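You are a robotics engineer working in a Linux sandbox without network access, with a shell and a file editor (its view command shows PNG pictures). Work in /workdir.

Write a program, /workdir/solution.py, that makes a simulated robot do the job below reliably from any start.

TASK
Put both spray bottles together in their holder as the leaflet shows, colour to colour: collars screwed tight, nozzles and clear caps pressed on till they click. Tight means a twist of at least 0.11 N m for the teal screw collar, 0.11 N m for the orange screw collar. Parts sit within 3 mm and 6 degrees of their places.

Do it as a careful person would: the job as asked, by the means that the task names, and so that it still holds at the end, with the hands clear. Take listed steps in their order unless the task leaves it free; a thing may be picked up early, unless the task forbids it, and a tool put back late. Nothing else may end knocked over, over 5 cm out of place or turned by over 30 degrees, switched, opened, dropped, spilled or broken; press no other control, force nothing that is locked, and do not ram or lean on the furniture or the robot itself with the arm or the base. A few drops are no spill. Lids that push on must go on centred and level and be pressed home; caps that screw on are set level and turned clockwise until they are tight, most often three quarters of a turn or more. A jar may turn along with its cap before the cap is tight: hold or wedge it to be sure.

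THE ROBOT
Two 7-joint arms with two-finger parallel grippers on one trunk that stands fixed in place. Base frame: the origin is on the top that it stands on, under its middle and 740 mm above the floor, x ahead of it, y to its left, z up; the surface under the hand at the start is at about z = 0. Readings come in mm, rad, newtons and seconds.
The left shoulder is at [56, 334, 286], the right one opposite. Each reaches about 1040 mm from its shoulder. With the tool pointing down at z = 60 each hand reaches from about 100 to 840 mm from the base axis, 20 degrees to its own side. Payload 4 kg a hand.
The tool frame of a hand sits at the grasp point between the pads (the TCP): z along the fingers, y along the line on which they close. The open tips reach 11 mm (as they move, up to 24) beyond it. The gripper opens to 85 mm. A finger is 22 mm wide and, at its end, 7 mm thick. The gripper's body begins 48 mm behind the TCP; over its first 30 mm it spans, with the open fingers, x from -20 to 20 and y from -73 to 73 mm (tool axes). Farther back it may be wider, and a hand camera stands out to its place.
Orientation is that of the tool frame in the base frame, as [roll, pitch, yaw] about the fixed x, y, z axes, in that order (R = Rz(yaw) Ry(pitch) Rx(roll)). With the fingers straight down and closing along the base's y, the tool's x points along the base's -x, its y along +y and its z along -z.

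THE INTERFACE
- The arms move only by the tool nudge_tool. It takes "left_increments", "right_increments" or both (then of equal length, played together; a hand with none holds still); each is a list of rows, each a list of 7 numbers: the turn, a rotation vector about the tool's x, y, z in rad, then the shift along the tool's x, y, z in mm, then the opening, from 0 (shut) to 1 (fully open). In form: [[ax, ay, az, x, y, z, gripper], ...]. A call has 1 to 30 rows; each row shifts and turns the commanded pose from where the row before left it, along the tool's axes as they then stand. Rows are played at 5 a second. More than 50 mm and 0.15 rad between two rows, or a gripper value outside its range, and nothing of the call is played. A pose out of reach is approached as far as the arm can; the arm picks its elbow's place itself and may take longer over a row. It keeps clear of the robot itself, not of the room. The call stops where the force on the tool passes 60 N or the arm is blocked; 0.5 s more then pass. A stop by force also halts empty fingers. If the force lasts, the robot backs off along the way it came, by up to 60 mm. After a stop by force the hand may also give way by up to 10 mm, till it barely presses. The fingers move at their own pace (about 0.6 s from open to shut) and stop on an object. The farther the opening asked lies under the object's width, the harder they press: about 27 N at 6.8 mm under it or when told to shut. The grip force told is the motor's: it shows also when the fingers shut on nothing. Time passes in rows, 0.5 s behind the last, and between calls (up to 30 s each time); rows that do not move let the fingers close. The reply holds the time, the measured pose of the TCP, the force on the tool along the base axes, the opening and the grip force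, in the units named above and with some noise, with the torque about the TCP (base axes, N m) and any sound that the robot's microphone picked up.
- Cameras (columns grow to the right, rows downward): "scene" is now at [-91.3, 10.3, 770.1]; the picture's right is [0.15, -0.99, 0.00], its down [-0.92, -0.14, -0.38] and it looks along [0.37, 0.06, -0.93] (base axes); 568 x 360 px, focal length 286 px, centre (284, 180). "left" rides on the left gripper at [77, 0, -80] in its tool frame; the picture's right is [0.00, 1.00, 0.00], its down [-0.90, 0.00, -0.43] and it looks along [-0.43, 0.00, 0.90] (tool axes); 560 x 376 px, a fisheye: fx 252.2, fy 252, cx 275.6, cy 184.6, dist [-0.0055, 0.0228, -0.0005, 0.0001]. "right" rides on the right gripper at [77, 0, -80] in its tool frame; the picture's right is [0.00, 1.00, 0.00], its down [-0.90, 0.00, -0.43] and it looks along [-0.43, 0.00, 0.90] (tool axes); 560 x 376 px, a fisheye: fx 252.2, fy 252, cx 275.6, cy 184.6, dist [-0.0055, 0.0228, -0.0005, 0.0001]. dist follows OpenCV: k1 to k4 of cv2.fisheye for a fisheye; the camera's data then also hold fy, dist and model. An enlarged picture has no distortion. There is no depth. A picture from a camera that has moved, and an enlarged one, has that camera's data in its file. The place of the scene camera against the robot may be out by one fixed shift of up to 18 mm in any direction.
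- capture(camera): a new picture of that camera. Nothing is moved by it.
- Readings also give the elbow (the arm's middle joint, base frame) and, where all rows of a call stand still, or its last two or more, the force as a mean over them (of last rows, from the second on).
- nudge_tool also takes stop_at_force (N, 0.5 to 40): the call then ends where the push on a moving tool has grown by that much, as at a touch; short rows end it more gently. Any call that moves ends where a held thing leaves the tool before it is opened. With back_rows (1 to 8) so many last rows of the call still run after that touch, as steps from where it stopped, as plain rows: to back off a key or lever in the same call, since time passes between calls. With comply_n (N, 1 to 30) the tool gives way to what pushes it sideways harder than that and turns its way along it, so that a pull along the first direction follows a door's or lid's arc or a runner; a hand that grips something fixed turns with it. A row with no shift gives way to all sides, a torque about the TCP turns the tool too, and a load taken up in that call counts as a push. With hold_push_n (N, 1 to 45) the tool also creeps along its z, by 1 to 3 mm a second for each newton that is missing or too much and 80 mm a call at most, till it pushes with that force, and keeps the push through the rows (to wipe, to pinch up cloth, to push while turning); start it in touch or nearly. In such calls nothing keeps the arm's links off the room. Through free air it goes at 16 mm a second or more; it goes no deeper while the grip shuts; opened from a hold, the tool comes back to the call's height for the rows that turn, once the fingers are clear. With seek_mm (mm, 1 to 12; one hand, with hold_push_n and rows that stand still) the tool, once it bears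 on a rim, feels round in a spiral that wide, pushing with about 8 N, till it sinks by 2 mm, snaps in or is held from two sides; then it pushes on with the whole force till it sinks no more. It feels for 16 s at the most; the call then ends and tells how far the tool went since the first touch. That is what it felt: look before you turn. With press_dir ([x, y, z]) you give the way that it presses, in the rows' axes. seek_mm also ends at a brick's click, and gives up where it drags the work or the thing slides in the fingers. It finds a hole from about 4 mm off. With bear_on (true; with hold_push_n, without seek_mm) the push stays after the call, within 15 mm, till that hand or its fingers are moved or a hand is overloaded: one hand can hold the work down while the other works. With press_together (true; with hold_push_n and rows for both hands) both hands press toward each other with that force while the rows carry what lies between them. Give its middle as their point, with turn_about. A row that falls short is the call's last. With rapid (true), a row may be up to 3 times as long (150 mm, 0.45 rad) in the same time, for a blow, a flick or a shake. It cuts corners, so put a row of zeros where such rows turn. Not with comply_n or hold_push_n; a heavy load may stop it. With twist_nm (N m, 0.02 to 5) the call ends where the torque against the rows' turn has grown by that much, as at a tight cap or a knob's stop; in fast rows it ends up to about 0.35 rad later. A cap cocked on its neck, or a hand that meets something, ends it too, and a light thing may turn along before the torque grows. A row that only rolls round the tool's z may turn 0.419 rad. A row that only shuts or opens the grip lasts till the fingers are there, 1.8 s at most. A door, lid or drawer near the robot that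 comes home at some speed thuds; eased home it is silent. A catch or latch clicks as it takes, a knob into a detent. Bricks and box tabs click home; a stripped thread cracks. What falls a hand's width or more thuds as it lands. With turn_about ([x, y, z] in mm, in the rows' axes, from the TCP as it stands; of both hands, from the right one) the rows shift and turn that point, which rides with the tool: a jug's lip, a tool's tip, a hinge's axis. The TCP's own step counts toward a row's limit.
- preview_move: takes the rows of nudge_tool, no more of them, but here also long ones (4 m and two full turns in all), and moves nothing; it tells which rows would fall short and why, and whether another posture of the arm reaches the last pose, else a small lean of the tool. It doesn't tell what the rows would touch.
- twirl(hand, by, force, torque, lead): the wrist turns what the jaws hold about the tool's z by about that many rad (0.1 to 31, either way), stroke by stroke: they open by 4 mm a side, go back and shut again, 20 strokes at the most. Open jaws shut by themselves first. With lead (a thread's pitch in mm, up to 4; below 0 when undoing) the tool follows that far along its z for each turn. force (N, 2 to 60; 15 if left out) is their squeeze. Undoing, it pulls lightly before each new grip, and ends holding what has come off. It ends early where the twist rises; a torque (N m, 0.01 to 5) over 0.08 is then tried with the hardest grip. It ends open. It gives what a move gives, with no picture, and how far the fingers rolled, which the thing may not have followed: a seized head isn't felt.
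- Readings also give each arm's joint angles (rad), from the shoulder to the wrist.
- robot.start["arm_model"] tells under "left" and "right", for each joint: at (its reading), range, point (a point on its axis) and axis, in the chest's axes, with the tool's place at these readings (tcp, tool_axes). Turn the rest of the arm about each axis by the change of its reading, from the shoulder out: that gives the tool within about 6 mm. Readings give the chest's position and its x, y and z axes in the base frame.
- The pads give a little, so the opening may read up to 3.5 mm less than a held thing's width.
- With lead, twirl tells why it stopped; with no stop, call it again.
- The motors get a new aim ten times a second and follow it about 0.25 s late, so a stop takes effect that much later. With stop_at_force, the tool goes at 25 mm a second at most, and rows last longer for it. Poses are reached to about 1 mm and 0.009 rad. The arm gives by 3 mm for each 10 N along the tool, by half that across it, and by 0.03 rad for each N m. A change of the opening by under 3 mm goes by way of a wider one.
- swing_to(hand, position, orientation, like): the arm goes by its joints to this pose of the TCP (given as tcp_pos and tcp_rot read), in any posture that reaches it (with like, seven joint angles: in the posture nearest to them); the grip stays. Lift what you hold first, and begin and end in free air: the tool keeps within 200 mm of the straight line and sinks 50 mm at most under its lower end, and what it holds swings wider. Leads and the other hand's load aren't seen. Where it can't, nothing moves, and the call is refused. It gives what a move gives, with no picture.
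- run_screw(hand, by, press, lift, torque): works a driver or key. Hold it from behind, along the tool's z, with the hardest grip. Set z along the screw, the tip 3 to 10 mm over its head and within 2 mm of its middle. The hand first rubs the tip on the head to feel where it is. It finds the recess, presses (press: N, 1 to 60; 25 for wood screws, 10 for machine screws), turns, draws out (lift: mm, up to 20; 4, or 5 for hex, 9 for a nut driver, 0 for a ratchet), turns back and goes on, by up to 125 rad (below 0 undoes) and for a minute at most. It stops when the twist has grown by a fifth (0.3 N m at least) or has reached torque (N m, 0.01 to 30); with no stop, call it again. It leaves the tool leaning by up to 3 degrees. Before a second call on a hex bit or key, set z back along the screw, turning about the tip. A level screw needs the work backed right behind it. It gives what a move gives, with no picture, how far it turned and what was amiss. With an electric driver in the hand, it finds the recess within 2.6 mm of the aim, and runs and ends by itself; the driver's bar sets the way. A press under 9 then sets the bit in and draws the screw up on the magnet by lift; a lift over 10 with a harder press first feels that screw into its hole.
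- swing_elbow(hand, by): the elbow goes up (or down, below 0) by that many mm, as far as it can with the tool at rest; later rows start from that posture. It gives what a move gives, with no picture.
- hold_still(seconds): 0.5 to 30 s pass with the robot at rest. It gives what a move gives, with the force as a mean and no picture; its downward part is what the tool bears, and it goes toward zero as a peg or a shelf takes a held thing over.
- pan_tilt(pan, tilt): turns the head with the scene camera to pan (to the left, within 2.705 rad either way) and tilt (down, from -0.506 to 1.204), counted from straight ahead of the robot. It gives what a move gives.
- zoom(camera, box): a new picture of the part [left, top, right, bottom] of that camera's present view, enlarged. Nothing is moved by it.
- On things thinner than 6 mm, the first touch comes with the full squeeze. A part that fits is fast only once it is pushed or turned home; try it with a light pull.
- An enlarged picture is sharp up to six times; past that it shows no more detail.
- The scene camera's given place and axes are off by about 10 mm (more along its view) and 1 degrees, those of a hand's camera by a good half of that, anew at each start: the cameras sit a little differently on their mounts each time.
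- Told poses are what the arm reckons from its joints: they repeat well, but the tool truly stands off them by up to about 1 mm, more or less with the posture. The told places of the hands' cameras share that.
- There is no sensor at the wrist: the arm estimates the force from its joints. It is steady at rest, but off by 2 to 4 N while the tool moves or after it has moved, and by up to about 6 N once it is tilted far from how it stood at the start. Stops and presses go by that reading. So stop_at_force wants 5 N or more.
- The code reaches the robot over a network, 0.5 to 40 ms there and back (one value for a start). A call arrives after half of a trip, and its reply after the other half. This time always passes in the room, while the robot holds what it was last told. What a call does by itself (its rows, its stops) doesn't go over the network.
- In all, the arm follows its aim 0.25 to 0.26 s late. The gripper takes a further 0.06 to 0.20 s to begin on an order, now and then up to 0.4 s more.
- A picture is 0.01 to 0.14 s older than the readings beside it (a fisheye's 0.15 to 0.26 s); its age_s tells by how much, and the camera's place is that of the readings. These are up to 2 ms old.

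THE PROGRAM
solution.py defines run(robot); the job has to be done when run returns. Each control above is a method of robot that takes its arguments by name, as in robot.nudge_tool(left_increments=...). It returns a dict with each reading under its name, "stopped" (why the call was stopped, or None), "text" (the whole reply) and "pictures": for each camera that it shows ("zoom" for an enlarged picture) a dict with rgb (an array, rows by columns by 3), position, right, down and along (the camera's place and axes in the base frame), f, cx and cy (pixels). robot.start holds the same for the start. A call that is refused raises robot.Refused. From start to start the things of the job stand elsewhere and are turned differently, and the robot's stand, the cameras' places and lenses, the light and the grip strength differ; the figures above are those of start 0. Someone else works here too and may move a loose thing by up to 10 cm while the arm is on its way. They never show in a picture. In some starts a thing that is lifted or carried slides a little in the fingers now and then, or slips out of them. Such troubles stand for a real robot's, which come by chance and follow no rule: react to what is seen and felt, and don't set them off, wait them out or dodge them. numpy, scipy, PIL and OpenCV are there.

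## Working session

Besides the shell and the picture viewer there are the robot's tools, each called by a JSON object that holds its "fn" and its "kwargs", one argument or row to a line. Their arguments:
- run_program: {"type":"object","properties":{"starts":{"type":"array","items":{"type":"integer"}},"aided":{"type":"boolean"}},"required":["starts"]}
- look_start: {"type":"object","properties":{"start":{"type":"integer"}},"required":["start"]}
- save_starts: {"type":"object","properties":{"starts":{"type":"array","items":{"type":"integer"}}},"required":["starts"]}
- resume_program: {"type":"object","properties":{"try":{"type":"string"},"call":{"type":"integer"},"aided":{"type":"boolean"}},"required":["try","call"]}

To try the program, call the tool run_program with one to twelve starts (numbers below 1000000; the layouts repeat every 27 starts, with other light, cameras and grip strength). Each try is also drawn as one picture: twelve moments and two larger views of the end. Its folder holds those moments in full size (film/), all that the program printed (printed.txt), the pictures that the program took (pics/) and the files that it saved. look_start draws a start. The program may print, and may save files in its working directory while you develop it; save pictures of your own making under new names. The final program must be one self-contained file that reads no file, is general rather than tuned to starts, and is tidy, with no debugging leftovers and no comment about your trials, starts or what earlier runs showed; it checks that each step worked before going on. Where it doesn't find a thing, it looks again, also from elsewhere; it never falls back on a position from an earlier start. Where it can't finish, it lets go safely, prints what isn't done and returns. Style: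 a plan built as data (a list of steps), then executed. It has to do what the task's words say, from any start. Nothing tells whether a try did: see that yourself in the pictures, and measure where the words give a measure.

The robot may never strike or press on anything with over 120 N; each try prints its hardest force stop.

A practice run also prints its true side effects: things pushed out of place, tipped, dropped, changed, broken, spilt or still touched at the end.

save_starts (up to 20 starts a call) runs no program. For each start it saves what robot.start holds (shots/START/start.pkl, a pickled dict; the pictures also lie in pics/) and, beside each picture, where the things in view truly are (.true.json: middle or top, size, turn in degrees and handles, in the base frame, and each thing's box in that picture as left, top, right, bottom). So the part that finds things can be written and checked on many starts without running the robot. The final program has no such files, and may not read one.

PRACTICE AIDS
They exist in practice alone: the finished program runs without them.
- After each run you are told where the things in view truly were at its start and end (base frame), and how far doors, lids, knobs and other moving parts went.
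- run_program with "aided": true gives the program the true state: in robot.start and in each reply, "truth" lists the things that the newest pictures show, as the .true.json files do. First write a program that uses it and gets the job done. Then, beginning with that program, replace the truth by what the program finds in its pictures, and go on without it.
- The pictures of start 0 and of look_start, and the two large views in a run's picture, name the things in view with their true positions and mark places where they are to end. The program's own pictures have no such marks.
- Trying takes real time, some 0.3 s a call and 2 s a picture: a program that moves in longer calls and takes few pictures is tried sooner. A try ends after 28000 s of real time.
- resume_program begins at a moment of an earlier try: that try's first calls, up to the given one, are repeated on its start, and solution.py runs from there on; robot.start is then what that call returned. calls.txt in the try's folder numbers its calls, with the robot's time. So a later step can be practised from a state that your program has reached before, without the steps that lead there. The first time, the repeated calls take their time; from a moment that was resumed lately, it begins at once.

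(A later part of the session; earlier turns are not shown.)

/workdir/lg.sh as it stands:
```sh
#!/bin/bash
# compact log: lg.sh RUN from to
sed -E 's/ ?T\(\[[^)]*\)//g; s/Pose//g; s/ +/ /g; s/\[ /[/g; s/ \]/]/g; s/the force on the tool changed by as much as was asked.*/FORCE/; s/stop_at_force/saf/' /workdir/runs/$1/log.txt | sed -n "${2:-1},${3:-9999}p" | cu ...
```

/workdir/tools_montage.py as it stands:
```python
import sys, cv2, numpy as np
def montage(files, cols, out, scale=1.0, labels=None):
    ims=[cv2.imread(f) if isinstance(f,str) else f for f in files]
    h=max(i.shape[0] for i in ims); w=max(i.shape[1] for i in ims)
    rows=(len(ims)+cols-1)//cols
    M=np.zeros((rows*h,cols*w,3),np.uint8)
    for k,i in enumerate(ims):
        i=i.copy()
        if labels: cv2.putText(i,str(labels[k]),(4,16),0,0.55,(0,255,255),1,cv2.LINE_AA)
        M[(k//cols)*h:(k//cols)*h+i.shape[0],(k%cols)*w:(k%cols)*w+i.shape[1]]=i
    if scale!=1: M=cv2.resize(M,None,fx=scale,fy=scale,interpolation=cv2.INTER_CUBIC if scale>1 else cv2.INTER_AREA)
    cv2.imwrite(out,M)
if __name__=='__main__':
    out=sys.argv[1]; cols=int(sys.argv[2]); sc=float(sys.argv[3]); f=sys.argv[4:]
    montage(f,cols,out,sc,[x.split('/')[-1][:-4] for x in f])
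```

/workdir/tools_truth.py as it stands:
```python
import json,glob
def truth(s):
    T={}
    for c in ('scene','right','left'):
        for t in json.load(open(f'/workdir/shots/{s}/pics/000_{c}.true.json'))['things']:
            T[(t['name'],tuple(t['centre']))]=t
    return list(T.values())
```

```bash
cd /workdir && cat src/g_job.py; cat dev/dbg.py
```

```text
# ---------------------------------------------------------------- the job

@dataclass(frozen=True)
class Top:
    """What is to be seen on a stack: a shape, the height of its foot, and the height above which it shows."""
    shape: Shape
    foot: float
    perch: float


@dataclass(frozen=True)
class Seat:
    """How a part goes on. Its foot meets the stack at the height entry and is in place at the height home."""
    onto: Top
    entry: float
    home: float
    result: Top
    clicks: bool = False


BARE_RING, BARE_NECK, BARE_PUMP = Top(RING, HOLDER_TOP, 0), Top(BOTTLE, 15, 60), Top(PUMP_TOP, 113, 113)
LOOSE_COLLAR, TIGHT_COLLAR, BARE_STEM = Top(COLLAR, 109, 109), Top(COLLAR, 101.5, 102.5), Top(PUMP_TOP, 113, 124.5)
IN_RING = Seat(BARE_RING, HOLDER_TOP, 15, BARE_NECK)
IN_NECK = Seat(BARE_NECK, 113, 25, BARE_PUMP)
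ON_NECK = Seat(BARE_PUMP, 127, 109, LOOSE_COLLAR)
ON_STEM = Seat(BARE_STEM, 135, 128, Top(NOZZLE, 128, 128), clicks=True)
ON_COLLAR = Seat(TIGHT_COLLAR, 141, 117.5, Top(CAP, 117.5, 124), clicks=True)

SQUEEZE = 9.0
THREAD_LEAD = 2.8
TIGHT_TWIST = 0.14


class Job:
    def __init__(self, robot):
        self.robot = robot
        readings = dict(robot.start)
        self.arms = [Arm(robot, name, readings) for name in ("left", "right")]
        self.scene = None
        self.head_mount = np.zeros(6)
        self.failed_grasps = []
        self.disturbed = False

    # ---- getting about

    def travel(self, arm, position, axes, alone=True):
        """Brings a hand to the clear height over a position; the other arm makes way."""
        for other in self.arms:
            if other is not arm and alone:
                other.park()
        arm.rise()
        above = arm.lifted(position, axes, arm.load)
        arm.swing(np.r_[above[:2], max(above[2], position[2])], axes)

    def handiest(self, point):
        return sorted(self.arms, key=lambda arm: gap(point, arm.shoulder) + 150 * arm.parked)

    # ---- looking

    def overview(self):
        """Enlarged pictures of the whole table from the head, with both arms out of the way."""
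        for arm in self.arms:
            arm.park()
        self.robot.pan_tilt(pan=0, tilt=1.13)
        whole = View(self.robot.capture(camera="scene")["pictures"]["scene"])
        views = []
        for xs, ys in product(((40, 330), (260, 550)), ((-580, -130), (-200, 250), (180, 630))):
            pixels = whole.project(np.array(list(product(xs, ys, [10.0]))))
            box = np.r_[np.maximum(pixels.min(0), 0), np.minimum(pixels.max(0), whole.size)]
            views.append(View(self.robot.zoom(camera="scene", box=box.tolist())["pictures"]["zoom"], self.head_mount))
        return views

    def survey(self):
        for view in self.overview():
            self.scene.scan(view)
        self.disturbed = False

    def get_ready(self):
        """Finds the holder, sets all three cameras right by its rings, and notes where the parts are."""
        views = self.overview()
        seen = find_rings(views)
        found = seen or self.seek_holder()
        rings = np.array([place for _, place in found])
        self.scene = Scene(rings)
        for arm in self.arms:
            rings = self.tune(arm, rings)
        self.scene = Scene(rings)
        if seen:
            sightings = [one for k, (view, place) in enumerate(seen) for one in sight(view, k, place, 5)]
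            self.head_mount = calibrate(sightings, rings, 0.1)[0]
        for view in views:
            view.remount(self.head_mount)
            self.scene.scan(view)

    def seek_holder(self):
        for point in np.array(list(product((280, 400), (50, -150, 250), [300.0]))):
            arm = self.arms[point[1] < 0]
            self.travel(arm, point, tool_axes(arm.outward(point)))
            found = find_rings([arm.look(point * [1, 1, 0], 220)])
            if found:
                return found
        raise Trouble("the holder is not to be found")

    def tune(self, arm, rings):
        """Learns how a hand's camera sits on its mount by looking at the rings from several poses."""
        middle, sightings = rings.mean(0), []
        for ahead, height, rel in ((0, 320, 0), (130, 220, 0), (0, 160, -120), (0, 160, 0), (0, 160, 120)):
            position, axes = np.r_[middle[0] + ahead, middle[1], height], tool_axes(arm.outward(middle) + rel)
            if sightings:
                arm.move(position, axes)
            else:
                self.travel(arm, position, axes)
            view = arm.look(middle, 110)
            sightings += [one for k in (0, 1) for one in sight(view, k, rings[k], 30)]
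        if len(sightings) < 6:
            raise Trouble(f"the {arm.name} camera does not show the holder")
        arm.mount, rings, miss = calibrate(sightings, rings, 50)
        if miss > 0.8:
            raise Trouble(f"the pictures of the {arm.name} camera do not agree")
        return rings

    def vantage(self, point):
        """An arm, a position and two turns of the tool from which to look at a point."""
        for away, rel, arm in product((0, 50, 100, 150, 200), (0, 90, -90), self.handiest(point)):
            for way in (0, 45, -45, 90, -90, 180):
                position = np.r_[point[:2], 204] + away * heading(arm.outward(point) + way)
                turns = [tool_axes(arm.outward(position) + rel + side) for side in (-35, 35)]
                if all(arm.reaches(self.scene, position, axes) for axes in turns):
                    return arm, position, turns
        return None

    def inspect(self, lead):
        """Looks closely at a place where a part may be; gives the part if it is there or near."""
        kind, scene = lead.kind, self.scene
        vantage = self.vantage(lead.pose.middle)
        if not vantage:
            return None
        arm, position, turns = vantage
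        self.travel(arm, position, turns[0])
        arm.opening = FULL_OPENING
        scene.forget(lead)
        seen = scene.scan(arm.look(lead.pose.middle * [1, 1, 0], 140), KINDS + [PUMPS] * (kind is PUMPS and not lead.perch))
        if lead.perch:
            thing = lead
        else:
            thing = min((thing for thing in seen if thing.kind is kind), default=None,
                        key=lambda thing: gap(thing.pose.middle, lead.pose.middle) - 200 * thing.merit)
        if not thing:
            return None
        scene.forget(thing)
        point, half = self.window(thing)
        views = [arm.look(point, half + 12)]
        arm.move(axes=turns[1])
        views.append(arm.look(point, half + 12))
        if thing.perch:
            pose = self.pinpoint(kind.shape, thing.pose, views, thing.shows)
        else:
            pose = identify(kind, views, point, scene.ground)
        if pose.score < (0.33 if kind.tint == "pale" else 0.45):
            return None
        thing = Thing(kind, pose, 1.0, thing.perch)
        scene.note(thing)
        return thing

    @staticmethod
    def window(thing):
        """The middle of what shows of a part, and how far that reaches."""
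        shape, pose = thing.kind.shape, thing.pose
        hidden = max(thing.perch - pose.middle[2] + shape.height / 2, 0) if thing.perch else 0
        return pose.middle + pose.axis * hidden / 2, np.hypot(shape.radius, (shape.height - hidden) / 2)

    @staticmethod
    def pinpoint(shape, guess, views, shows, rises=(0,), play=(2, 2, 1, 0.02, 0.02, 0.02)):
        """The pose of a part that is near a guess, or higher than that by one of the given rises."""
        guesses = [Pose(guess.middle + UP * rise, guess.axis) for rise in rises]
        guesses += [slide(shape, [guess], views[0], 6, shows)[0] for guess in guesses]
        return max((fit(shape, guess, views, play, reach=1.5, keep=shows) for guess in guesses),
                   key=lambda pose: pose.score)

    def leads(self, kind):
        """Places where a part may be: where it was seen, then where the head sees it now, then all over the table."""
        def known(least):
            things = [thing for thing in self.scene.loose if thing.kind is kind and thing.merit > least]
            return sorted(things, key=lambda thing: -thing.merit - 0.2 * (self.scene.ground(thing.pose.middle, 60) > 0))

        if self.disturbed:
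            self.survey()
        yield from known(0.28)
        self.survey()
        yield from known(0.2)
        for ahead, across in product((120, -70), (250, -250, 80, -80, 430, -430)):
            yield Thing(kind, Pose(self.scene.point(ahead, across, 10), UP))

    def find(self, kind):
        for lead in self.leads(kind):
            thing = self.inspect(lead)
            if thing:
                return thing
        raise Trouble(f"no {kind.name} is to be found")

    def look_at_stack(self, arm, colour, top, rises=(0,), yaws=(-50, 50), alone=True):
        """Measures the top of a stack from two sides, with the hand over it."""
        guess = top.shape.standing(self.scene.rings[colour], top.foot)
        pitch = round(lean(arm.load.pose)) if arm.load else 0
        views = []
        for rel in yaws:
            axes = tool_axes(arm.outward(guess.middle) + rel, pitch)
            if views:
                arm.move(axes=axes)
            else:
                self.travel(arm, guess.middle, axes, alone)
            point = np.r_[guess.middle[:2], max(guess.middle[2], top.perch + top.shape.height / 3 * bool(top.perch))]
            views.append(arm.look(point, top.shape.radius + top.shape.height / 4 + 10))
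        play = (2, 2, 3, 0.05, 0.05, 0.05) if len(rises) > 1 else (2, 2, 0.7, 0.01, 0.01, 0.01)
        return self.pinpoint(top.shape, guess, views, lambda points: points[:, 2] > top.perch - 0.5, rises, play)

    def look_at_load(self, arm):
        """Measures how the part sits in the fingers now."""
        shape, expected = arm.load.kind.shape, arm.load_pose()
        view = arm.look(expected.middle, np.hypot(shape.radius, shape.height / 2) + 12)
        poses = [fit(shape, Pose(expected.middle - UP * slid, expected.axis), [view],
                     [0.3, 0.3, 3, 0.01, 0.06, 0.01], arm.place()[1], reach=1.5) for slid in (0, 2.5, 5, 8)]
        pose = max(poses, key=lambda pose: pose.score)
        arm.load.pose = pose.into(*arm.place())

    # ---- handling

    def pick(self, thing):
        """Grips a part after a last look, and lifts it; gives the arm that has it."""
        kind, shape = thing.kind, thing.kind.shape
        grasp = choose_grasp(self.scene, self.arms, thing, self.failed_grasps)
        if not grasp:
            raise Trouble(f"there is no room to grip the {kind.name}")
        arm = grasp.arm
        held = thing.pose.into(grasp.position, grasp.axes)
        lowest = grasp.position[2] + (hand_points(grasp.opening, grasp.width) @ grasp.axes[2]).min()
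        descent = thing.pose.middle[2] + shape.drop(-thing.pose.axis) + 12 - lowest
        self.travel(arm, grasp.position, grasp.axes)
        arm.opening = grasp.opening
        arm.move(grasp.position + UP * descent)
        point, half = self.window(thing)
        turns = 0.03 * (thing.pose.tilt > 5)
        pose = fit(shape, thing.pose, [arm.look(point, half + 8)], [2, 2, 0.05, 1e-4, 1e-4, turns + 1e-4],
                   keep=thing.shows)
        if pose.score < 0.6 * thing.pose.score:
            raise Trouble(f"the {kind.name} is no longer where it was")
        self.failed_grasps.append(grasp.axes)
        arm.steer(held.middle, pose.middle)
        if arm.shift(-UP * (arm.place()[0][2] - grasp.position[2]), step=5, stop_at_force=8):
            raise Trouble(f"the fingers met something beside the {kind.name}")
        held = pose.into(*arm.place())
        arm.grip(grasp.width - SQUEEZE)
        held.middle[1] = 0
        held.axis = unit(held.axis * ([0, 1, 0] if abs(held.axis[1]) > 0.7 else [1, 0, 1]))
        arm.load, arm.load_width = Thing(kind, held), grasp.width
        if not arm.holds():
            arm.let_go(grasp.opening - arm.read("width"))
            raise Trouble(f"the fingers missed the {kind.name}")
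        self.failed_grasps.pop()
        self.scene.forget(thing)
        if thing.perch:
            arm.shift(UP * (thing.perch - pose.middle[2] + shape.height / 2 + 12), step=15)
        arm.rise()
        return arm

    def set_down(self, arm):
        """Puts the held part on a free place of the board, upright if it can."""
        kind = arm.load.kind
        self.look_at_load(arm)
        position, axes, pose = choose_resting_place(self.scene, self.arms, arm)
        self.travel(arm, position, axes)
        arm.move(position + UP * 12, rest=1)
        arm.shift(-UP * (arm.place()[0][2] - position[2]), step=2, stop_at_force=6)
        arm.let_go()
        self.scene.note(Thing(kind, pose, 2.0))
        arm.shift(UP * 20, step=10)
        arm.rise()

    def fetch(self, kind):
        """Gets a part into a hand the right way up, setting it down and gripping it anew where it has to."""
        for _ in range(5):
            arm = self.pick(self.find(kind))
            if fit_to_mount(arm.load):
                return arm
            self.set_down(arm)
        raise Trouble(f"the {kind.name} could not be turned upright")

    def insert(self, arm, colour, seat):
        """Lowers the held part onto the stack and pushes it home; tells whether it got there."""
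        shape = arm.load.kind.shape
        target = self.look_at_stack(arm, colour, seat.onto)
        if target.score < 0.3:
            raise Trouble(f"the {colour} stack is not as it should be")
        self.look_at_load(arm)
        if not fit_to_mount(arm.load):
            raise Trouble(f"the {arm.load.kind.name} has turned in the fingers")
        held = arm.load.pose
        foot = held.middle - held.axis * shape.height / 2
        axes = upright(arm.load_pose().axis).T @ arm.aim[1]
        arm.move(np.r_[target.middle[:2], seat.entry + 4] - axes @ foot, axes)
        arm.steer(foot + held.axis * (88 if shape is PUMP else 0), target.middle)

        def above_home():
            return arm.load_pose().middle[2] - shape.height / 2 - seat.home

        heard = len(arm.sounds)
        if seat.clicks:
            arm.shift(-UP * (above_home() + 6), step=2, stop_at_force=14)
            return len(arm.sounds) > heard and above_home() < 2
        arm.shift(-UP * (above_home() + 1), step=5 if shape is PUMP else 2.5, stop_at_force=7)
        return above_home() < 2

    def mount(self, colour, kind, seat):
        arm = self.fetch(kind)
        for _ in range(3):
            if self.insert(arm, colour, seat):
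                break
            arm.shift(UP * (seat.entry - seat.home), step=10)
        else:
            raise Trouble(f"the {kind.name} does not go home")
        arm.let_go()
        arm.shift(UP * 30, step=15)
        self.check(arm, colour, kind, seat.result)

    def check(self, arm, colour, kind, top):
        """Sees that a part sits in its place, and notes it as built."""
        pose = self.look_at_stack(arm, colour, top, rises=(0, 3, 7), yaws=(50, -50))
        foot = pose.middle[2] - top.shape.height / 2
        if pose.score < 0.3:
            self.disturbed = True
            raise Trouble(f"the {kind.name} is not on the {colour} stack")
        pose.middle = pose.middle - pose.axis * (kind.shape.height - top.shape.height) / 2
        thing = Thing(kind, pose, 3.0, top.perch)
        if abs(foot - top.foot) > 2.5 or pose.tilt > 6:
            self.scene.note(thing)
            raise Trouble(f"the {kind.name} does not sit right on the {colour} stack")
        self.scene.built = [other for other in self.scene.built
                            if other.kind is not kind or gap(other.pose.middle, pose.middle) > 20] + [thing]

    def steady(self, arm, colour):
        """Takes hold of a bottle from the side, low enough for the other hand to turn its collar."""
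        bottle = BOTTLE.standing(self.scene.rings[colour], BARE_NECK.foot)
        options = []
        for yaw, height in product(range(15, 80, 5), (66, 70)):
            axes = tool_axes(arm.side * yaw, -60)
            position = np.r_[bottle.middle[:2], height] - 12 * axes[:, 2]
            own = [thing for thing in self.scene.built if gap(thing.pose.middle, bottle.middle) < 20]
            room = self.scene.room(position + hand_points(54, 34) @ axes.T, 5, own)
            if room > 2 and arm.reaches(self.scene, position, axes):
                options.append((abs(yaw - 45) + height - 3 * min(room, 8), position, axes))
        if not options:
            raise Trouble(f"there is no room to hold the {colour} bottle")
        _, position, axes = min(options, key=lambda option: option[0])
        held = bottle.into(position, axes)
        self.travel(arm, position, axes)
        arm.opening = 54.0
        arm.move(position - 55 * axes[:, 2])
        pose = fit(BOTTLE, bottle, [arm.look(bottle.middle, 60)], [1.5, 1.5, 0.5, 0.005, 0.005, 0.005],
                   keep=lambda points: (points[:, 2] > HOLDER_TOP + 3) & (points[:, 2] < 97))
        if pose.score < 0.3:
            raise Trouble(f"the {colour} bottle is not in its ring")
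        if arm.move(position + (pose.middle - bottle.middle) * [1, 1, 0], step=5, stop_at_force=10):
            raise Trouble(f"the hand met something beside the {colour} bottle")
        arm.steer(held.middle, pose.middle)
        arm.grip(BOTTLES[colour].width - SQUEEZE)

    def stroke(self, arm):
        """Turns the wrist clockwise through its range, following the thread; gives the twist felt along the way."""
        felt = []
        for _ in range(4):
            position, axes = arm.aim
            arm.play([[0, 0, 0.32, 0, 0, 0.32 * THREAD_LEAD / (2 * np.pi)]] * 4,
                     position + axes[:, 2] * 1.28 * THREAD_LEAD / (2 * np.pi), axes @ turn(UP * 1.28))
            felt.append(arm.read("wrist_torque")[2])
        return np.array(felt)

    def tighten(self, colour):
        """One hand holds the bottle while the other screws its collar down till the twist has risen."""
        kind = COLLARS[colour]
        holder, screwer = self.arms[::1 if (self.scene.rings[colour] - self.scene.origin)[1] > 0 else -1]
        self.steady(holder, colour)
        yaws = (-holder.side * 60, -holder.side * 140)
        collar = self.look_at_stack(screwer, colour, LOOSE_COLLAR, rises=(0, -3.5, -7), yaws=yaws, alone=False)
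        if collar.score < 0.3:
            raise Trouble(f"the {kind.name} is not on its bottle")
        start, outward = np.r_[collar.middle[:2], 129], screwer.outward(collar.middle)

        def wind_back(through):
            for rel in through:
                screwer.move(axes=tool_axes(outward + rel))
            screwer.move(start)
            screwer.steer(np.zeros(3), start)

        screwer.opening = kind.width + 9
        wind_back((0, 147))
        idle, twists = self.stroke(screwer), []
        for _ in range(7):
            wind_back((0, 147))
            screwer.grip(kind.width - SQUEEZE)
            twists += list(self.stroke(screwer) - idle)
            screwer.grip(kind.width + 9)
            if np.mean(twists[-3:]) > TIGHT_TWIST:
                break
        else:
            raise Trouble(f"the {kind.name} does not get tight")
        screwer.rise()
        holder.grip(54.0)
        holder.shift(-55 * holder.aim[1][:, 2], step=15)
        screwer.park()
        self.check(holder, colour, kind, TIGHT_COLLAR)

    # ---- when something has gone wrong

    def free_hands(self):
        """Leaves both hands empty and lifted, with whatever they held put down."""
        for arm in sorted(self.arms, key=lambda arm: -arm.aim[0][2]):
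            if arm.load and not arm.holds():
                arm.load, self.disturbed = None, True
            if arm.load:
                arm.rise()
                self.set_down(arm)
            elif arm.read("grip_force") > 5:
                arm.let_go(17)
            arm.rise()


@dataclass(frozen=True)
class Step:
    text: str
    action: object
    colour: str
    arguments: tuple = ()


PLAN = [
    *(Step(f"stand the {c} bottle in the {c} ring", Job.mount, c, (BOTTLES[c], IN_RING)) for c in COLOURS),
    *(Step(f"put a pump into the {c} bottle", Job.mount, c, (PUMPS, IN_NECK)) for c in COLOURS),
    *(step for c in COLOURS for step in (
        Step(f"set the {c} collar on the {c} bottle", Job.mount, c, (COLLARS[c], ON_NECK)),
        Step(f"screw the {c} collar tight", Job.tighten, c))),
    *(Step(f"press a nozzle onto the {c} bottle", Job.mount, c, (NOZZLES, ON_STEM)) for c in COLOURS),
    *(Step(f"press a cap onto the {c} bottle", Job.mount, c, (CAPS, ON_COLLAR)) for c in COLOURS),
]


def attempt(job, text, action, tries=5):
    """Does one thing, anew after each trouble; tells whether it got done."""
    job.failed_grasps.clear()
    for _ in range(tries):
        try:
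            job.free_hands()
            action()
            return True
        except (Trouble, job.robot.Refused) as trouble:
            print(f"{text}: {trouble}")
    return False


def run(robot):
    job = Job(robot)
    ready = attempt(job, "find the holder and the parts", job.get_ready, tries=3)
    undone = []
    for step in PLAN:
        blocked = not ready or any(earlier.colour == step.colour for earlier in undone)
        if blocked or not attempt(job, step.text, lambda: step.action(job, step.colour, *step.arguments)):
            undone.append(step)
    attempt(job, "clear the hands", lambda: [arm.park() for arm in job.arms])
    print("Not done: " + "; ".join(step.text for step in undone) if undone else "Both spray bottles are put together.")


# ======== development logging (not part of the final program)
import builtins, time, pickle, traceback, os
np.set_printoptions(precision=2, suppress=True, linewidth=200)
_LOG = open('log.txt', 'w'); _S = {'t': 0, 'n': 0, 'truth': {}, 'pic': 0, 'real': time.time(), 'looks': []}
def _log(*a): builtins.print('%6.1f #%d' % (_S['t'], _S['n']), *a, file=_LOG, flush=True)
def print(*a): builtins.print(*a); _log('PRINT', *a)
def _f(x):
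    if isinstance(x, Pose): return 'Pose(%s t%.1f h%.0f s%.2f)' % (x.middle, x.tilt, np.degrees(np.arctan2(x.axis[1], x.axis[0])), x.score)
    if isinstance(x, Thing): return '%s %s m%.2f' % (x.kind.name, _f(x.pose), x.merit)
    if isinstance(x, Arm): return x.name
    if isinstance(x, Kind): return x.name
    if isinstance(x, Top): return 'Top%.1f' % (x.foot + x.shape.height / 2)
    if isinstance(x, Grasp): return 'Grasp(%s %s x%s z%s o%.0f c%.0f)' % (x.arm.name, x.position, x.axes[:, 0], x.axes[:, 2], x.opening, x.cost)
    if isinstance(x, (Seat, Job, Scene, View, Shape)): return ''
    if isinstance(x, (list, tuple)): return '[' + ' '.join(_f(y) for y in x) + ']'
    return str(x).replace('\n', '')
def _tr(name):
    w = name.split()[-1]
    return ' '.join('T(%s t%s)' % (t['centre'], t.get('tilt')) for t in _S['last'] if w in t['name'] and 'holder' not in t['name'] and 'leaflet' not in t['name'])
def _wrap(owner, name, show=lambda a, r: _f(r), before=None):
    f = owner[name] if isinstance(owner, dict) else getattr(owner, name)
    def g(*a, **k):
        b = before(a) if before else ''
        r = f(*a, **k); _log(name, b, show(a, r)); return r
    if isinstance(owner, dict): owner[name] = g
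    else: setattr(owner, name, g)
_wrap(Job, 'inspect', lambda a, r: _f(r) + ' ' + _tr(a[1].kind.name), lambda a: _f(a[1]) + ' ->')
_wrap(Job, 'look_at_stack', lambda a, r: ' '.join(map(_f, a[1:4])) + ' ' + _f(r) + ' ' + ' '.join(_tr(n) for n in ('bottle', 'tube', 'collar', 'nozzle', 'cap')))
_wrap(Job, 'look_at_load', lambda a, r: _f(a[1].load.pose) + ' world ' + _f(a[1].load_pose()) + _tr(a[1].load.kind.name.replace('pump', 'tube')), lambda a: _f(a[1].load.pose) + ' ->')
_wrap(Job, 'insert'); _wrap(Job, 'stroke'); _wrap(Job, 'tune', lambda a, r: _f([a[1].mount, r]))
_wrap(Job, 'survey', lambda a, r: _f(a[0].scene.loose)); _wrap(Job, 'get_ready', lambda a, r: _f(a[0].scene.loose))
_wrap(globals(), 'choose_grasp'); _wrap(globals(), 'choose_resting_place', lambda a, r: _f([r[0], r[1][:, 2], r[2]]))
_fit = fit
def fit(shape, guess, views, play, *a, **k):
    r = _fit(shape, guess, views, play, *a, **k)
    if traceback.extract_stack(limit=2)[0].name in ('pick', 'steady'): _log('lastlook', _f(r), 'shift', r.middle - guess.middle)
    return r
_attempt = attempt
def attempt(job, text, action, tries=5):
    _log('=== STEP', text, 'real %.0f' % (time.time() - _S['real']))
    if os.environ.get('X') is None and job.scene: pickle.dump((text, job.head_mount, [a.mount for a in job.arms], np.array(list(job.scene.rings.values())), [(t.kind.name, t.pose.middle, t.pose.axis, t.merit, t.perch) for t in job.scene.loose], [(t.kind.name, t.pose.middle, t.pose.axis, t.merit, t.perch) for t in job.scene.built]), open('state_%d.pkl' % _S['n'], 'wb'))
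    return _attempt(job, text, action, tries)
class _Robot:
    def __init__(s, robot): s.r = robot; s.start = robot.start; s.Refused = robot.Refused
    def __getattr__(s, name):
        def f(**k):
            _S['n'] += 1
            r = getattr(s.r, name)(**k); _S['t'] = r.get('time_s', _S['t']); _S['last'] = r.get('truth', [])
            extra = [l[:200] for l in r['text'].split('\n') if l and not l.startswith(('time_s', 'left_', 'right_', 'chest', 'head pan', 'left joints', 'right joints'))]
            h = k.get('hand') or ('left' if 'left_increments' in k else 'right')
            if name == 'zoom':
                z = r['pictures']['zoom']; _S['looks'].append((_S['n'], k['camera'], {q: v for q, v in z.items() if q != 'rgb'}))
            if name in ('nudge_tool', 'swing_to'):
                rows = k.get(h + '_increments', [[0]]); key = (h, 'w')
                if extra or len(k) > 1 and name == 'nudge_tool' or (len(rows) == 1 and name == 'nudge_tool' and _S.get(key) != rows[0][-1]):
                    _log('  ', h, np.array(r[h + '_tcp_pos']), 'F', r[h + '_wrist_force'], 'w', r[h + '_width'], 'g', r[h + '_grip_force'], {q: v for q, v in k.items() if 'incr' not in q and name == 'nudge_tool'} or '', extra or '')
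                if name == 'nudge_tool': _S[key] = rows[0][-1]
            return r
        return f
_run = run
def run(robot):
    try: _run(_Robot(robot))
    finally:
        _log('END real %.0f' % (time.time() - _S['real'])); pickle.dump(_S['looks'], open('looks.pkl', 'wb'))
```

```bash
cd /workdir && ls runs | tail -8; ls runs/018* runs/019* | head -60; ls dev; cat dev/t0.py; cat dev/t9.py
```

```text
016_start13
016_start15
016_start17
016_start25
016_start7
017_start1
018_start1
019_start1
runs/018_start1:
calls.txt
film
film.png
log.txt
looks.pkl
pics
printed.txt
solution.py
state_129.pkl
state_174.pkl
state_412.pkl
state_42.pkl
state_455.pkl
state_548.pkl
state_612.pkl
state_655.pkl
state_86.pkl

runs/019_start1:
calls.txt
film
film.png
log.txt
pics
printed.txt
solution.py
cal1.py
cal2.py
dbg.py
e1.py
e2.py
e3.py
e4.py
e5.py
e6.py
e7.py
e8.py
e9.py
kin0.py
lib0.py
t0.py
t1.py
t10.py
t11.py
t12.py
t2.py
t3.py
t4.py
t5.py
t6.py
t7.py
t8.py
t9.py
import pickle,sys,time,glob
sys.path.insert(0,'/workdir')
from tools_montage import montage
for f in sorted(glob.glob('/workdir/src/[a-y]_*.py')): exec(compile(open(f).read(),f,'exec'))
np.set_printoptions(precision=2,suppress=True,linewidth=170)
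def overlay(view,shape,pose,keep=None,crop=True,size=400,txt=''):
    _,px,n=view.trace(shape,pose,keep); c=view.project(pose.middle); h=max(np.hypot(shape.height/2,shape.radius)*1.15*view.scale(pose.middle),10) if crop else view.size[0]/2
    if crop and len(px): c=(px.min(0)+px.max(0))/2; h=(px.max(0)-px.min(0)).max()*0.62
    if not crop: c=view.size/2
    k=size/2/h; M=np.c_[np.eye(2)*k,size/2-k*c]; im=cv2.warpAffine(view.rgb[:,:,::-1].copy(),M,(size,size),flags=cv2.INTER_CUBIC)
    im=(255*(im/255.)**0.7).astype(np.uint8)
    for p in px@M[:,:2].T+M[:,2]: cv2.circle(im,tuple(int(v) for v in p*16),14,(255,0,255),-1,cv2.LINE_AA,4)
    cv2.putText(im,txt,(3,14),0,0.5,(0,255,255),1,cv2.LINE_AA)
    return im
SH={'bottle':BOTTLE,'tube':PUMP_TOP,'collar':COLLAR,'nozzle':NOZZLE,'cap':CAP}
SH['tube']=PUMP_TOP
def kindof(t):
    n=t['name'].split(); 
    return {'bottle':n[0]+' bottle','collar':n[0]+' collar','cap':'cap','nozzle':'nozzle'}.get(n[-1]) if 'holder' not in t['name'] else None
def load(st):
    f=glob.glob(f'/workdir/runs/01[46]_start{st}/data.pkl')[0]; d=pickle.load(open(f,'rb'))
    d['H']=np.array([t for t in d['truth0'] if 'holder' in t['name']][0]['centre']); d['H'][2]=37
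    from tools_truth import truth
    d['T']=[t for t in truth(st) if kindof(t)]
    return d
import json
def runview(run,n,mount=np.zeros(6)):
    """the zoom picture of my call number n in a run folder"""
    L=pickle.load(open(f'{run}/looks.pkl','rb')); F=sorted(glob.glob(f'{run}/pics/*_zoom.png'),key=lambda f:int(f.split('/')[-1].split('_')[0]))
    k=[l[0] for l in L].index(n); p=dict(L[k][2]); p['rgb']=cv2.imread(F[k])[:,:,::-1].copy(); return View(p,mount)
def runlooks(run): return [(l[0],l[1]) for l in pickle.load(open(f'{run}/looks.pkl','rb'))]
# planner on the true layouts
exec(open('dev/t0.py').read())
from tools_truth import truth
K={k.name:k for k in KINDS}
class Fake(Arm):
    def __init__(s,name):
        s.name=name; s.side=1 if name=='left' else -1; s.shoulder=np.array([60.,330*s.side,286]); s.load=None; s.parked=False
arms=[Fake('left'),Fake('right')]
def ypr(R):
    y,_,p=Rotation.from_matrix(R).as_euler('ZXY',degrees=True); 
    return 'y%.0f p%.0f'%(np.degrees(np.arctan2(R[1,1],R[0,1]))+90,np.degrees(np.arctan2(-R[2,0],-R[2,2]))*-1)
AX=pickle.load(open('tmp/axes.pkl','rb')) if glob.glob('tmp/axes.pkl') else {}
def scene_of(st):
    T=truth(st); H=np.array([t for t in T if 'holder' in t['name']][0]['centre']); H[2]=37
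    sc=Scene(np.array([H+[0,45,0],H-[0,45,0]]))
    for t in T:
        if kindof(t):
            k=K[kindof(t)]; c=np.array(t['centre']); tl=np.radians(t['tilt'])
            ax=AX.get((st,k.name,t['tilt']),UP*np.cos(tl)+np.sin(tl)*heading(t['yaw']))
            if t['tilt'] in(0,90,180): c[2]=sc.ground(c)+k.shape.drop(ax)
            sc.note(Thing(k,Pose(c,ax)))
    return sc
if __name__=='__main__':
  for st in map(int,sys.argv[1:]):
    sc=scene_of(st); out=[]
    for k in (*BOTTLES.values(),PUMPS,PUMPS,*COLLARS.values(),NOZZLES,NOZZLES,CAPS,CAPS):
        th=[t for t in sc.loose if t.kind is k][0]; txt='%s(%d,%d t%.0f)'%(k.name,*th.pose.middle[:2],th.pose.tilt); t0=time.time()
        for i in range(4):
            g=choose_grasp(sc,arms,th); sc.forget(th)
            if not g: txt+=' NO GRASP'; break
            a=g.arm; a.load=Thing(k,th.pose.into(g.position,g.axes)); a.load_width=g.width
            txt+=' [%s %s o%.0f hold%.1f c%.0f]'%(a.name[0],ypr(g.axes),g.opening-g.width,between_pads(k,a.load.pose,g.width),g.cost)
            if fit_to_mount(a.load): break
            try: p,R,pose=choose_resting_place(sc,arms,a)
            except Trouble: txt+=' NO PLACE'; break
            lp=a.load.pose.out_of(p,R)
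            txt+=' -> %s tilt%.0f fall%.1f'%(ypr(R),lp.tilt,lp.middle[2]-k.shape.drop(lp.axis)-9); th=Thing(k,pose); sc.note(th)
        if i or not g or g.cost>22: print(st,txt,'%.1fs'%(time.time()-t0))
        if k in BOTTLES.values(): sc.built.append(Thing(k,BOTTLE.standing(sc.rings[k.tint],15)))
```

View /workdir/start0/pics/000_scene.png

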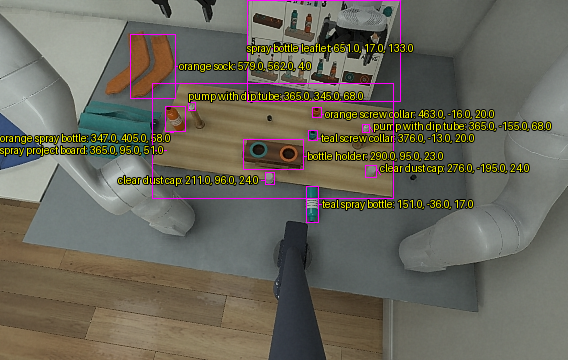

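```bash
cd /workdir && ./lg.sh 018_start1 1 140 170
```

```text
 0.0 #0 === STEP find the holder and the parts real 0
 38.7 #25 tune [[-3.32 -2.66 5.42 -0. -0. -0.] [[290.93 -9.52 37.] [290.96 -99.53 37.]]]
 64.8 #42 tune [[-4.08 -4.42 20.97 -0.01 -0. 0.01] [[290.17 -9.98 37.] [290.42 -99.95 37.]]]
 64.8 #42 get_ready [pump ([364.59 195.24 68.] t0.0 h0 s0.00) m1.00 pump ([365.99 -304.76 68.] t0.0 h0 s0.00) m1.00 cap ([226.67 -56.08 24.02] t1.1 h139 s0.53) m0.37 nozz
 64.8 #42 === STEP stand the teal bottle in the teal ring real 91
 92.1 #50 inspect teal bottle ([451.01 -337.14 57.83] t0.6 h163 s0.70) m0.45 -> teal bottle ([449.43 -336.04 58.] t0.0 h-64 s0.75) m1.00
 92.1 #50 choose_grasp Grasp(right [449.43 -336.04 88.] x[1. 0. -0.] z[-0. 0. -1.] o51 c8)
 97.8 #54 lastlook ([449.54 -336.24 58.] t0.0 h-53 s0.71) shift [0.1 -0.19 -0.]
 104.7 #60 right [449.9 -335.9 87.6] F [-0.1, -1.2, -1.2] w 51.1 g 0.0 {'saf': 8} 
 106.3 #61 right [449.7 -335.9 88.] F [-0.5, -0.8, -0.4] w 33.9 g 30.2 
 115.1 #68 look_at_stack right teal Top37.0 ([290.17 -9.76 36.95] t0.0 h-179 s0.92)
 115.1 #69 look_at_load ([-0.31 0. 29.6] t179.9 h180 s0.71) -> ([-0.47 0.23 29.65] t179.3 h36 s0.63) world ([290.78 -10.17 229.15] t0.4 h66 s0.63)
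 124.4 #77 right [289.2 -8.7 94.1] F [-0.1, -1.4, 4.6] w 33.9 g 30.7 {'saf': 7} 
 124.4 #77 insert True
 125.8 #78 right [289.1 -8.8 94.2] F [-0.2, -0.3, 0.4] w 45.6 g 0.1 
 135.7 #86 look_at_stack right teal Top64.0 ([289.71 -9.62 63.67] t0.4 h163 s0.73)
 135.7 #86 === STEP stand the orange bottle in the orange ring real 174
 146.1 #93 inspect orange bottle ([335.6 -184.61 57.94] t0.5 h-151 s0.57) m0.37 -> orange bottle ([335.44 -184.05 58.] t0.0 h-43 s0.76) m1.00
 146.1 #93 choose_grasp Grasp(right [335.44 -184.05 88.] x[0.87 0.5 -0.] z[-0. 0. -1.] o51 c6)
 151.5 #97 lastlook ([335.63 -183.89 58.] t0.0 h-25 s0.69) shift [0.19 0.16 -0.]
 158.4 #103 right [335.3 -183.1 88.1] F [-0.8, 0.3, 0.0] w 51.1 g 0.1 {'saf': 8} 
 160.1 #104 right [335.2 -183.1 88.1] F [-0.9, 0.0, 0.6] w 33.9 g 30.5 
 168.9 #111 look_at_stack right orange Top37.0 ([290.4 -99.67 36.92] t0.1 h-58 s0.88)
 168.9 #112 look_at_load ([-0.11 0. 30.11] t180.0 h0 s0.69) -> ([-0.34 0.36 30.52] t179.8 h-0 s0.66) world ([290.9 -100.81 228.88] t0.2 h107 s0.66)
 178.4 #120 right [289. -99.4 94.] F [-0.6, -0.8, 2.5] w 33.9 g 30.8 {'saf': 7} ["stopped in row 11 (right hand): FORCE
 178.4 #120 insert True
 179.9 #121 right [290.2 -99.3 94.1] F [-0.7, -0.8, 1.8] w 46.0 g 0.0 
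 189.5 #129 look_at_stack right orange Top64.0 ([290.41 -100. 63.95] t0.2 h141 s0.71)
 189.5 #129 === STEP put a pump into the teal bottle real 244
 204.2 #137 inspect pump ([364.59 195.24 68.] t0.0 h0 s0.00) m1.00 -> pump ([365.85 195.03 67.69] t0.2 h10 s0.64) m1.00
 204.2 #137 choose_grasp Grasp(left [366.03 195.07 128.69] x[0.87 -0.5 -0.] z[-0. -0. -1.] o29 c7)
 209.2 #141 lastlook ([365.53 194.69 67.69] t0.2 h10 s0.65) shift [-0.32 -0.34 -0.]
 215.3 #147 left [365.6 194.7 128.6] F [-0.2, 1.3, 1.0] w 29.2 g 0.0 {'saf': 8} 
 216.7 #148 left [365.6 194.8 128.5] F [-0.5, 1.1, 1.0] w 12.1 g 24.4 
 226.2 #156 look_at_stack left teal Top64.0 ([290.27 -9.2 63.88] t0.1 h180 s0.83)
 226.2 #157 look_at_load ([-0.18 0. 60.91] t179.8 h0 s0.65) -> ([-0.17 0.04 60.98] t179.8 h121 s0.49) world ([289.85 -10.17 235.22] t0.3 h-154 s0.49)
 236.7 #165 left [290.6 -8.6 140.2] F [-0.9, 0.6, 4.0] w 12.1 g 23.5 {'saf': 7} 
 236.7 #165 insert True
 238.1 #166 left [290.4 -8.7 140.1] F [-1.0, 0.9, 2.0] w 23.8 g 0.1 
 247.4 #174 look_at_stack left teal Top124.0 ([290.01 -8.97 123.56] t0.3 h-2 s0.62)
 247.4 #174 === STEP put a pump into the orange bottle real 322
 260.0 #182 inspect pump ([365.99 -304.76 68.] t0.0 h0 s0.00) m1.00 -> pump ([365.49 -304.98 67.86] t0.1 h-17 s0.75) m1.00
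 260.0 #182 choose_grasp Grasp(right [365.55 -305. 128.86] x[1. 0. -0.] z[-0. 0. -1.] o29 c6)
 265.0 #186 lastlook ([365.96 -304.99 67.86] t0.1 h-17 s0.71) shift [0.47 -0.01 -0.]
 270.9 #192 right [364.8 -304.9 128.4] F [-0.5, -1.0, -0.2] w 28.9 g 0.1 {'saf': 8} 
 272.0 #193 right [365.7 -304.7 129.3] F [-0.2, -0.9, 1.7] w 12.1 g 21.6 
 282.0 #201 look_at_stack right orange Top64.0 ([290.29 -99.89 64.1] t0.1 h101 s0.77)
 282.0 #202 look_at_load ([1.28 0. 60.54] t179.9 h180 s0.71) -> ([1.25 -0.01 59.14] t179.3 h21 s0.45) world ([290.9 -99.14 236.06] t0.7 h90 s0.45)
 288.9 #205 right [290.9 -102.2 141.4] F [-0.9, 0.1, 3.1] w 12.1 g 22.4 {'saf': 7} ["stopped in row 19 (right hand): FORCE
 288.9 #205 insert False
 302.3 #213 look_at_stack right orange Top64.0 ([290.34 -100.89 64.07] t0.2 h-80 s0.75)
 302.3 #214 look_at_load ([1.25 -0.01 59.14] t179.3 h21 s0.45) -> ([1.22 -0.09 59.01] t178.9 h20 s0.47) world ([290.42 -97.74 235.42] t0.5 h4 s0.47)
 313.1 #222 right [291.2 -102.5 141.5] F [-0.9, -0.9, 1.5] w 12.1 g 21.6 {'saf': 7} ["stopped in row 19 (right hand): FORCE
 313.1 #222 insert False
 327.2 #230 look_at_stack right orange Top64.0 ([290.53 -100.28 64.15] t0.1 h103 s0.76)
 327.2 #231 look_at_load ([1.22 -0.09 59.01] t178.9 h20 s0.47) -> ([1.19 -0.16 58.59] t179.0 h26 s0.44) world ([290.19 -97.29 234.95] t0.4 h-38 s0.44)
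 338.0 #239 right [291.5 -102.3 141.4] F [-1.8, 0.5, 0.8] w 12.1 g 22.4 {'saf': 7} ["stopped in row 19 (right hand): FORCE
 338.0 #239 insert False
 340.3 #240 PRINT put a pump into the orange bottle: the pump does not go home
 342.2 #243 look_at_load ([1.19 -0.16 58.59] t179.0 h26 s0.44) -> ([1.19 -0.34 58.79] t178.9 h33 s0.43) world ([290.5 -101.13 234.52] t0.5 h30 s0.43)
 342.2 #243 choose_grasp Grasp(right [279.82 115. 125.] x[0.5 0.87 0.] z[0. -0. -1.] o29 c10)
 342.2 #243 choose_resting_place [[279.14 112.86 122.78] [0.01 0.02 -1.] ([279.82 115. 64.] t0.0 h0 s0.00)]
 349.4 #246 right [279.3 113.4 125.] F [-1.0, -1.1, 1.5] w 12.1 g 21.9 {'saf': 6} ["stopped in row 7 (right hand): FORCE
 350.4 #247 right [279.3 113.4 124.9] F [-0.8, -1.1, 0.8] w 25.0 g 0.0 
 369.4 #257 inspect pump ([279.82 115. 64.] t0.0 h0 s0.00) m2.00 -> pump ([271.39 53.51 18.] t90.0 h-98 s0.36) m1.00
 369.4 #257 choose_grasp None
 369.4 #257 PRINT put a pump into the orange bottle: there is no room to grip the pump
 375.4 #260 inspect pump ([271.39 53.51 18.] t90.0 h-98 s0.36) m1.00 -> None
 385.7 #269 survey [nozzle ([327.95 348.38 7.44] t90.4 h92 s0.53) m0.27 nozzle ([155.82 244.41 6.62] t178.2 h102 s0.42) m0.21 nozzle ([113.8 195.97 7.45] t89.1 h-50 s0.42
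 406.3 #272 inspect pump ([409.59 195.37 10.] t0.0 h0 s0.00) m1.00 -> None
 418.0 #276 inspect pump ([410.99 -304.63 10.] t0.0 h0 s0.00) m1.00 -> None
 425.6 #279 inspect pump ([410.07 25.37 10.] t0.0 h0 s0.00) m1.00 -> None
 432.2 #282 inspect pump ([410.52 -134.63 10.] t0.0 h0 s0.00) m1.00 -> None
 442.3 #286 inspect pump ([409.09 375.37 10.] t0.0 h0 s0.00) m1.00 -> None
 453.8 #290 inspect pump ([411.5 -484.63 10.] t0.0 h0 s0.00) m1.00 -> None
 464.5 #294 inspect pump ([219.59 194.83 10.] t0.0 h0 s0.00) m1.00 -> None
 477.3 #298 inspect pump ([221. -305.16 10.] t0.0 h0 s0.00) m1.00 -> None
 487.6 #305 inspect pump ([220.07 24.83 10.] t0.0 h0 s0.00) m1.00 -> pump ([276.39 49.62 19.49] t82.1 h-90 s0.38) m1.00
 487.6 #305 choose_grasp None
 487.6 #305 PRINT put a pump into the orange bottle: there is no room to grip the pump
 493.1 #308 inspect pump ([276.39 49.62 19.49] t82.1 h-90 s0.38) m1.00 -> None
 500.4 #317 survey [nozzle ([327.95 348.38 7.44] t90.4 h92 s0.53) m0.27 nozzle ([155.82 244.41 6.62] t178.2 h102 s0.42) m0.21 nozzle ([113.8 195.97 7.45] t89.1 h-50 s0.42
 519.6 #320 inspect pump ([409.59 195.37 10.] t0.0 h0 s0.00) m1.00 -> None
 530.4 #324 inspect pump ([410.99 -304.63 10.] t0.0 h0 s0.00) m1.00 -> None
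 537.6 #327 inspect pump ([410.07 25.37 10.] t0.0 h0 s0.00) m1.00 -> None
 543.8 #330 inspect pump ([410.52 -134.63 10.] t0.0 h0 s0.00) m1.00 -> None
 553.5 #334 inspect pump ([409.09 375.37 10.] t0.0 h0 s0.00) m1.00 -> None
 565.3 #338 inspect pump ([411.5 -484.63 10.] t0.0 h0 s0.00) m1.00 -> None
 575.9 #342 inspect pump ([219.59 194.83 10.] t0.0 h0 s0.00) m1.00 -> None
 588.9 #346 inspect pump ([221. -305.16 10.] t0.0 h0 s0.00) m1.00 -> None
 599.1 #353 inspect pump ([220.07 24.83 10.] t0.0 h0 s0.00) m1.00 -> pump ([276.21 49.4 19.72] t82.9 h-90 s0.37) m1.00
 599.1 #353 choose_grasp None
 599.1 #353 PRINT put a pump into the orange bottle: there is no room to grip the pump
 604.6 #356 inspect pump ([276.21 49.4 19.72] t82.9 h-90 s0.37) m1.00 -> None
 611.6 #365 survey [nozzle ([327.95 348.38 7.44] t90.4 h92 s0.53) m0.27 nozzle ([155.82 244.41 6.62] t178.2 h102 s0.42) m0.21 nozzle ([113.8 195.97 7.45] t89.1 h-50 s0.42
 630.9 #368 inspect pump ([409.59 195.37 10.] t0.0 h0 s0.00) m1.00 -> None
 641.6 #372 inspect pump ([410.99 -304.63 10.] t0.0 h0 s0.00) m1.00 -> None
 648.5 #375 inspect pump ([410.07 25.37 10.] t0.0 h0 s0.00) m1.00 -> None
 654.9 #378 inspect pump ([410.52 -134.63 10.] t0.0 h0 s0.00) m1.00 -> None
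 664.7 #382 inspect pump ([409.09 375.37 10.] t0.0 h0 s0.00) m1.00 -> None
 676.2 #386 inspect pump ([411.5 -484.63 10.] t0.0 h0 s0.00) m1.00 -> None
 686.7 #390 inspect pump ([219.59 194.83 10.] t0.0 h0 s0.00) m1.00 -> None
 699.6 #394 inspect pump ([221. -305.16 10.] t0.0 h0 s0.00) m1.00 -> None
 710.2 #401 inspect pump ([220.07 24.83 10.] t0.0 h0 s0.00) m1.00 -> None
 715.2 #404 inspect pump ([220.52 -135.16 10.] t0.0 h0 s0.00) m1.00 -> None
 724.0 #408 inspect pump ([219.09 374.83 10.] t0.0 h0 s0.00) m1.00 -> None
 735.5 #412 inspect pump ([221.5 -485.16 10.] t0.0 h0 s0.00) m1.00 -> None
 735.5 #412 PRINT put a pump into the orange bottle: no pump is to be found
 735.5 #412 === STEP set the teal collar on the teal bottle real 1021
 748.0 #419 inspect teal collar ([403.16 4. 20.14] t1.9 h127 s0.47) m0.32 -> teal collar ([403.38 4.34 20.] t0.0 h121 s0.75) m1.00
 748.0 #419 choose_grasp Grasp(right [403.38 4.34 35.27] x[0.71 0.71 -0.] z[0. -0. -1.] o45 c10)
 754.2 #423 lastlook ([403.84 4.29 20.] t0.0 h106 s0.71) shift [0.46 -0.05 0.]
 760.3 #429 right [404. 4.1 34.9] F [-0.4, -1.4, 0.1] w 45.2 g 0.0 {'saf': 8} 
 761.9 #430 right [403.9 3.9 35.7] F [-0.2, -2.2, 0.3] w 27.3 g 30.3 
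 770.6 #437 look_at_stack right teal Top124.0 ([289.99 -8.85 123.52] t0.1 h107 s0.77)
 770.6 #438 look_at_load ([0.07 0. 14.9] t179.8 h-180 s0.71) -> ([-0.07 0.38 14.85] t179.2 h4 s0.62) world ([290.72 -10.3 191.25] t0.6 h120 s0.62)
 779.5 #446 right [289.4 -8.4 134.7] F [-0.6, -1.8, 2.5] w 27.3 g 30.4 {'saf': 7} 
 779.5 #446 insert True
 780.6 #447 right [289.1 -8.5 133.9] F [0.4, -1.5, 0.1] w 39.4 g 0.2 
 790.3 #455 look_at_stack right teal Top120.0 ([289.32 -8.9 119.66] t0.8 h32 s0.72)
 790.3 #455 === STEP screw the teal collar tight real 1107
 802.3 #460 lastlook ([289.71 -9.76 63.96] t0.0 h157 s0.31) shift [-0.45 0.22 -0.04]
 805.3 #461 left [296.7 -2.9 71.2] F [0.7, 0.8, 1.0] w 54.2 g 0.0 {'saf': 10} 
 811.9 #468 left [297.3 -3.2 71.6] F [-0.1, 1.4, 1.0] w 33.5 g 30.2 
 819.3 #474 look_at_stack right teal Top120.0 ([290.45 -10.06 119.57] t1.1 h-90 s0.71)
 832.2 #482 stroke [-0.07 -0.17 -0.3 -0.25]
 844.4 #492 right [290.2 -10. 129.6] F [-0.7, -0.3, 0.9] w 27.7 g 30.0 
 850.4 #496 stroke [-0.16 -0.16 -0.16 0.]
 851.5 #497 right [290.4 -10.2 128.2] F [0.5, -1.7, 0.8] w 36.3 g 0.0 
 859.7 #502 right [290.6 -10.3 130.] F [-1.8, -2.3, -0.3] w 27.3 g 30.4 
 865.7 #506 stroke [-0.03 -0.24 -0.2 -0.07]
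 867.2 #507 right [290.1 -10.3 128.6] F [-0.6, -1.8, -0.7] w 37.1 g 0.1 
 879.1 #517 right [290.6 -9.9 131.3] F [-0.2, -3.1, 1.1] w 27.7 g 26.4 
 885.7 #521 stroke [-0.22 -0.21 -0.18 -0.12]
 886.6 #522 right [290. -9.7 129.7] F [-0.8, -1.3, 0.3] w 36.7 g 0.2 
 898.3 #532 right [290.7 -10.5 131.7] F [-0.2, -2.4, 0.5] w 28.1 g 25.6 
 904.9 #536 stroke [0. 0.06 -0.04 -0.24]
 906.6 #537 right [290.1 -9.9 130.8] F [0.5, -1.7, -0.7] w 36.3 g 0.1 
 908.8 #539 left [297.6 -3.3 71.7] F [1.5, 0.4, -0.5] w 54.2 g 0.0 
 924.2 #548 look_at_stack left teal Top112.5 ([291.29 -10.21 112.12] t1.0 h-122 s0.64)
```

```bash
cd /workdir && ls runs; grep -l twirl runs/*/solution.py; for r in $(grep -l twirl runs/*/solution.py | xargs -n1 dirname); do echo == $r; grep -i -n -E "twirl|twist|roll" $r/printed.txt | cut -c1-330 | head -24; done
```

```text
003_start0
004_start1
005_start1
006_start1
007_start1
008_start1
009_start1
010_start1
011_start1
012_start1
013_start1
014_start0
014_start10
014_start23
014_start7
016_start13
016_start15
016_start17
016_start25
016_start7
017_start1
018_start1
019_start1
runs/007_start1/solution.py
== runs/007_start1
1:72.5 [289.5, -100.5, 133.7] [3.14, 0.005, -3.002] 41.3 -3.061 None ['fingers rolled: 3.002', 'strokes: 2'] 21.8136088848114
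4:97.8 [289.5, -99.5, 133.8] [3.14, 0.002, -2.869] 41.3 -2.705 None ['fingers rolled: 3.002', 'strokes: 3'] 37.435134410858154
7:121.5 [289.1, -99.0, 133.4] [3.142, 0.008, -2.724] 41.3 -2.543 None ['fingers rolled: 3.002', 'strokes: 3'] 35.25005269050598
10:146.2 [289.6, -100.2, 133.3] [-3.131, 0.014, -2.592] 41.3 -2.388 None ['fingers rolled: 3.002', 'strokes: 3'] 34.10911154747009
```

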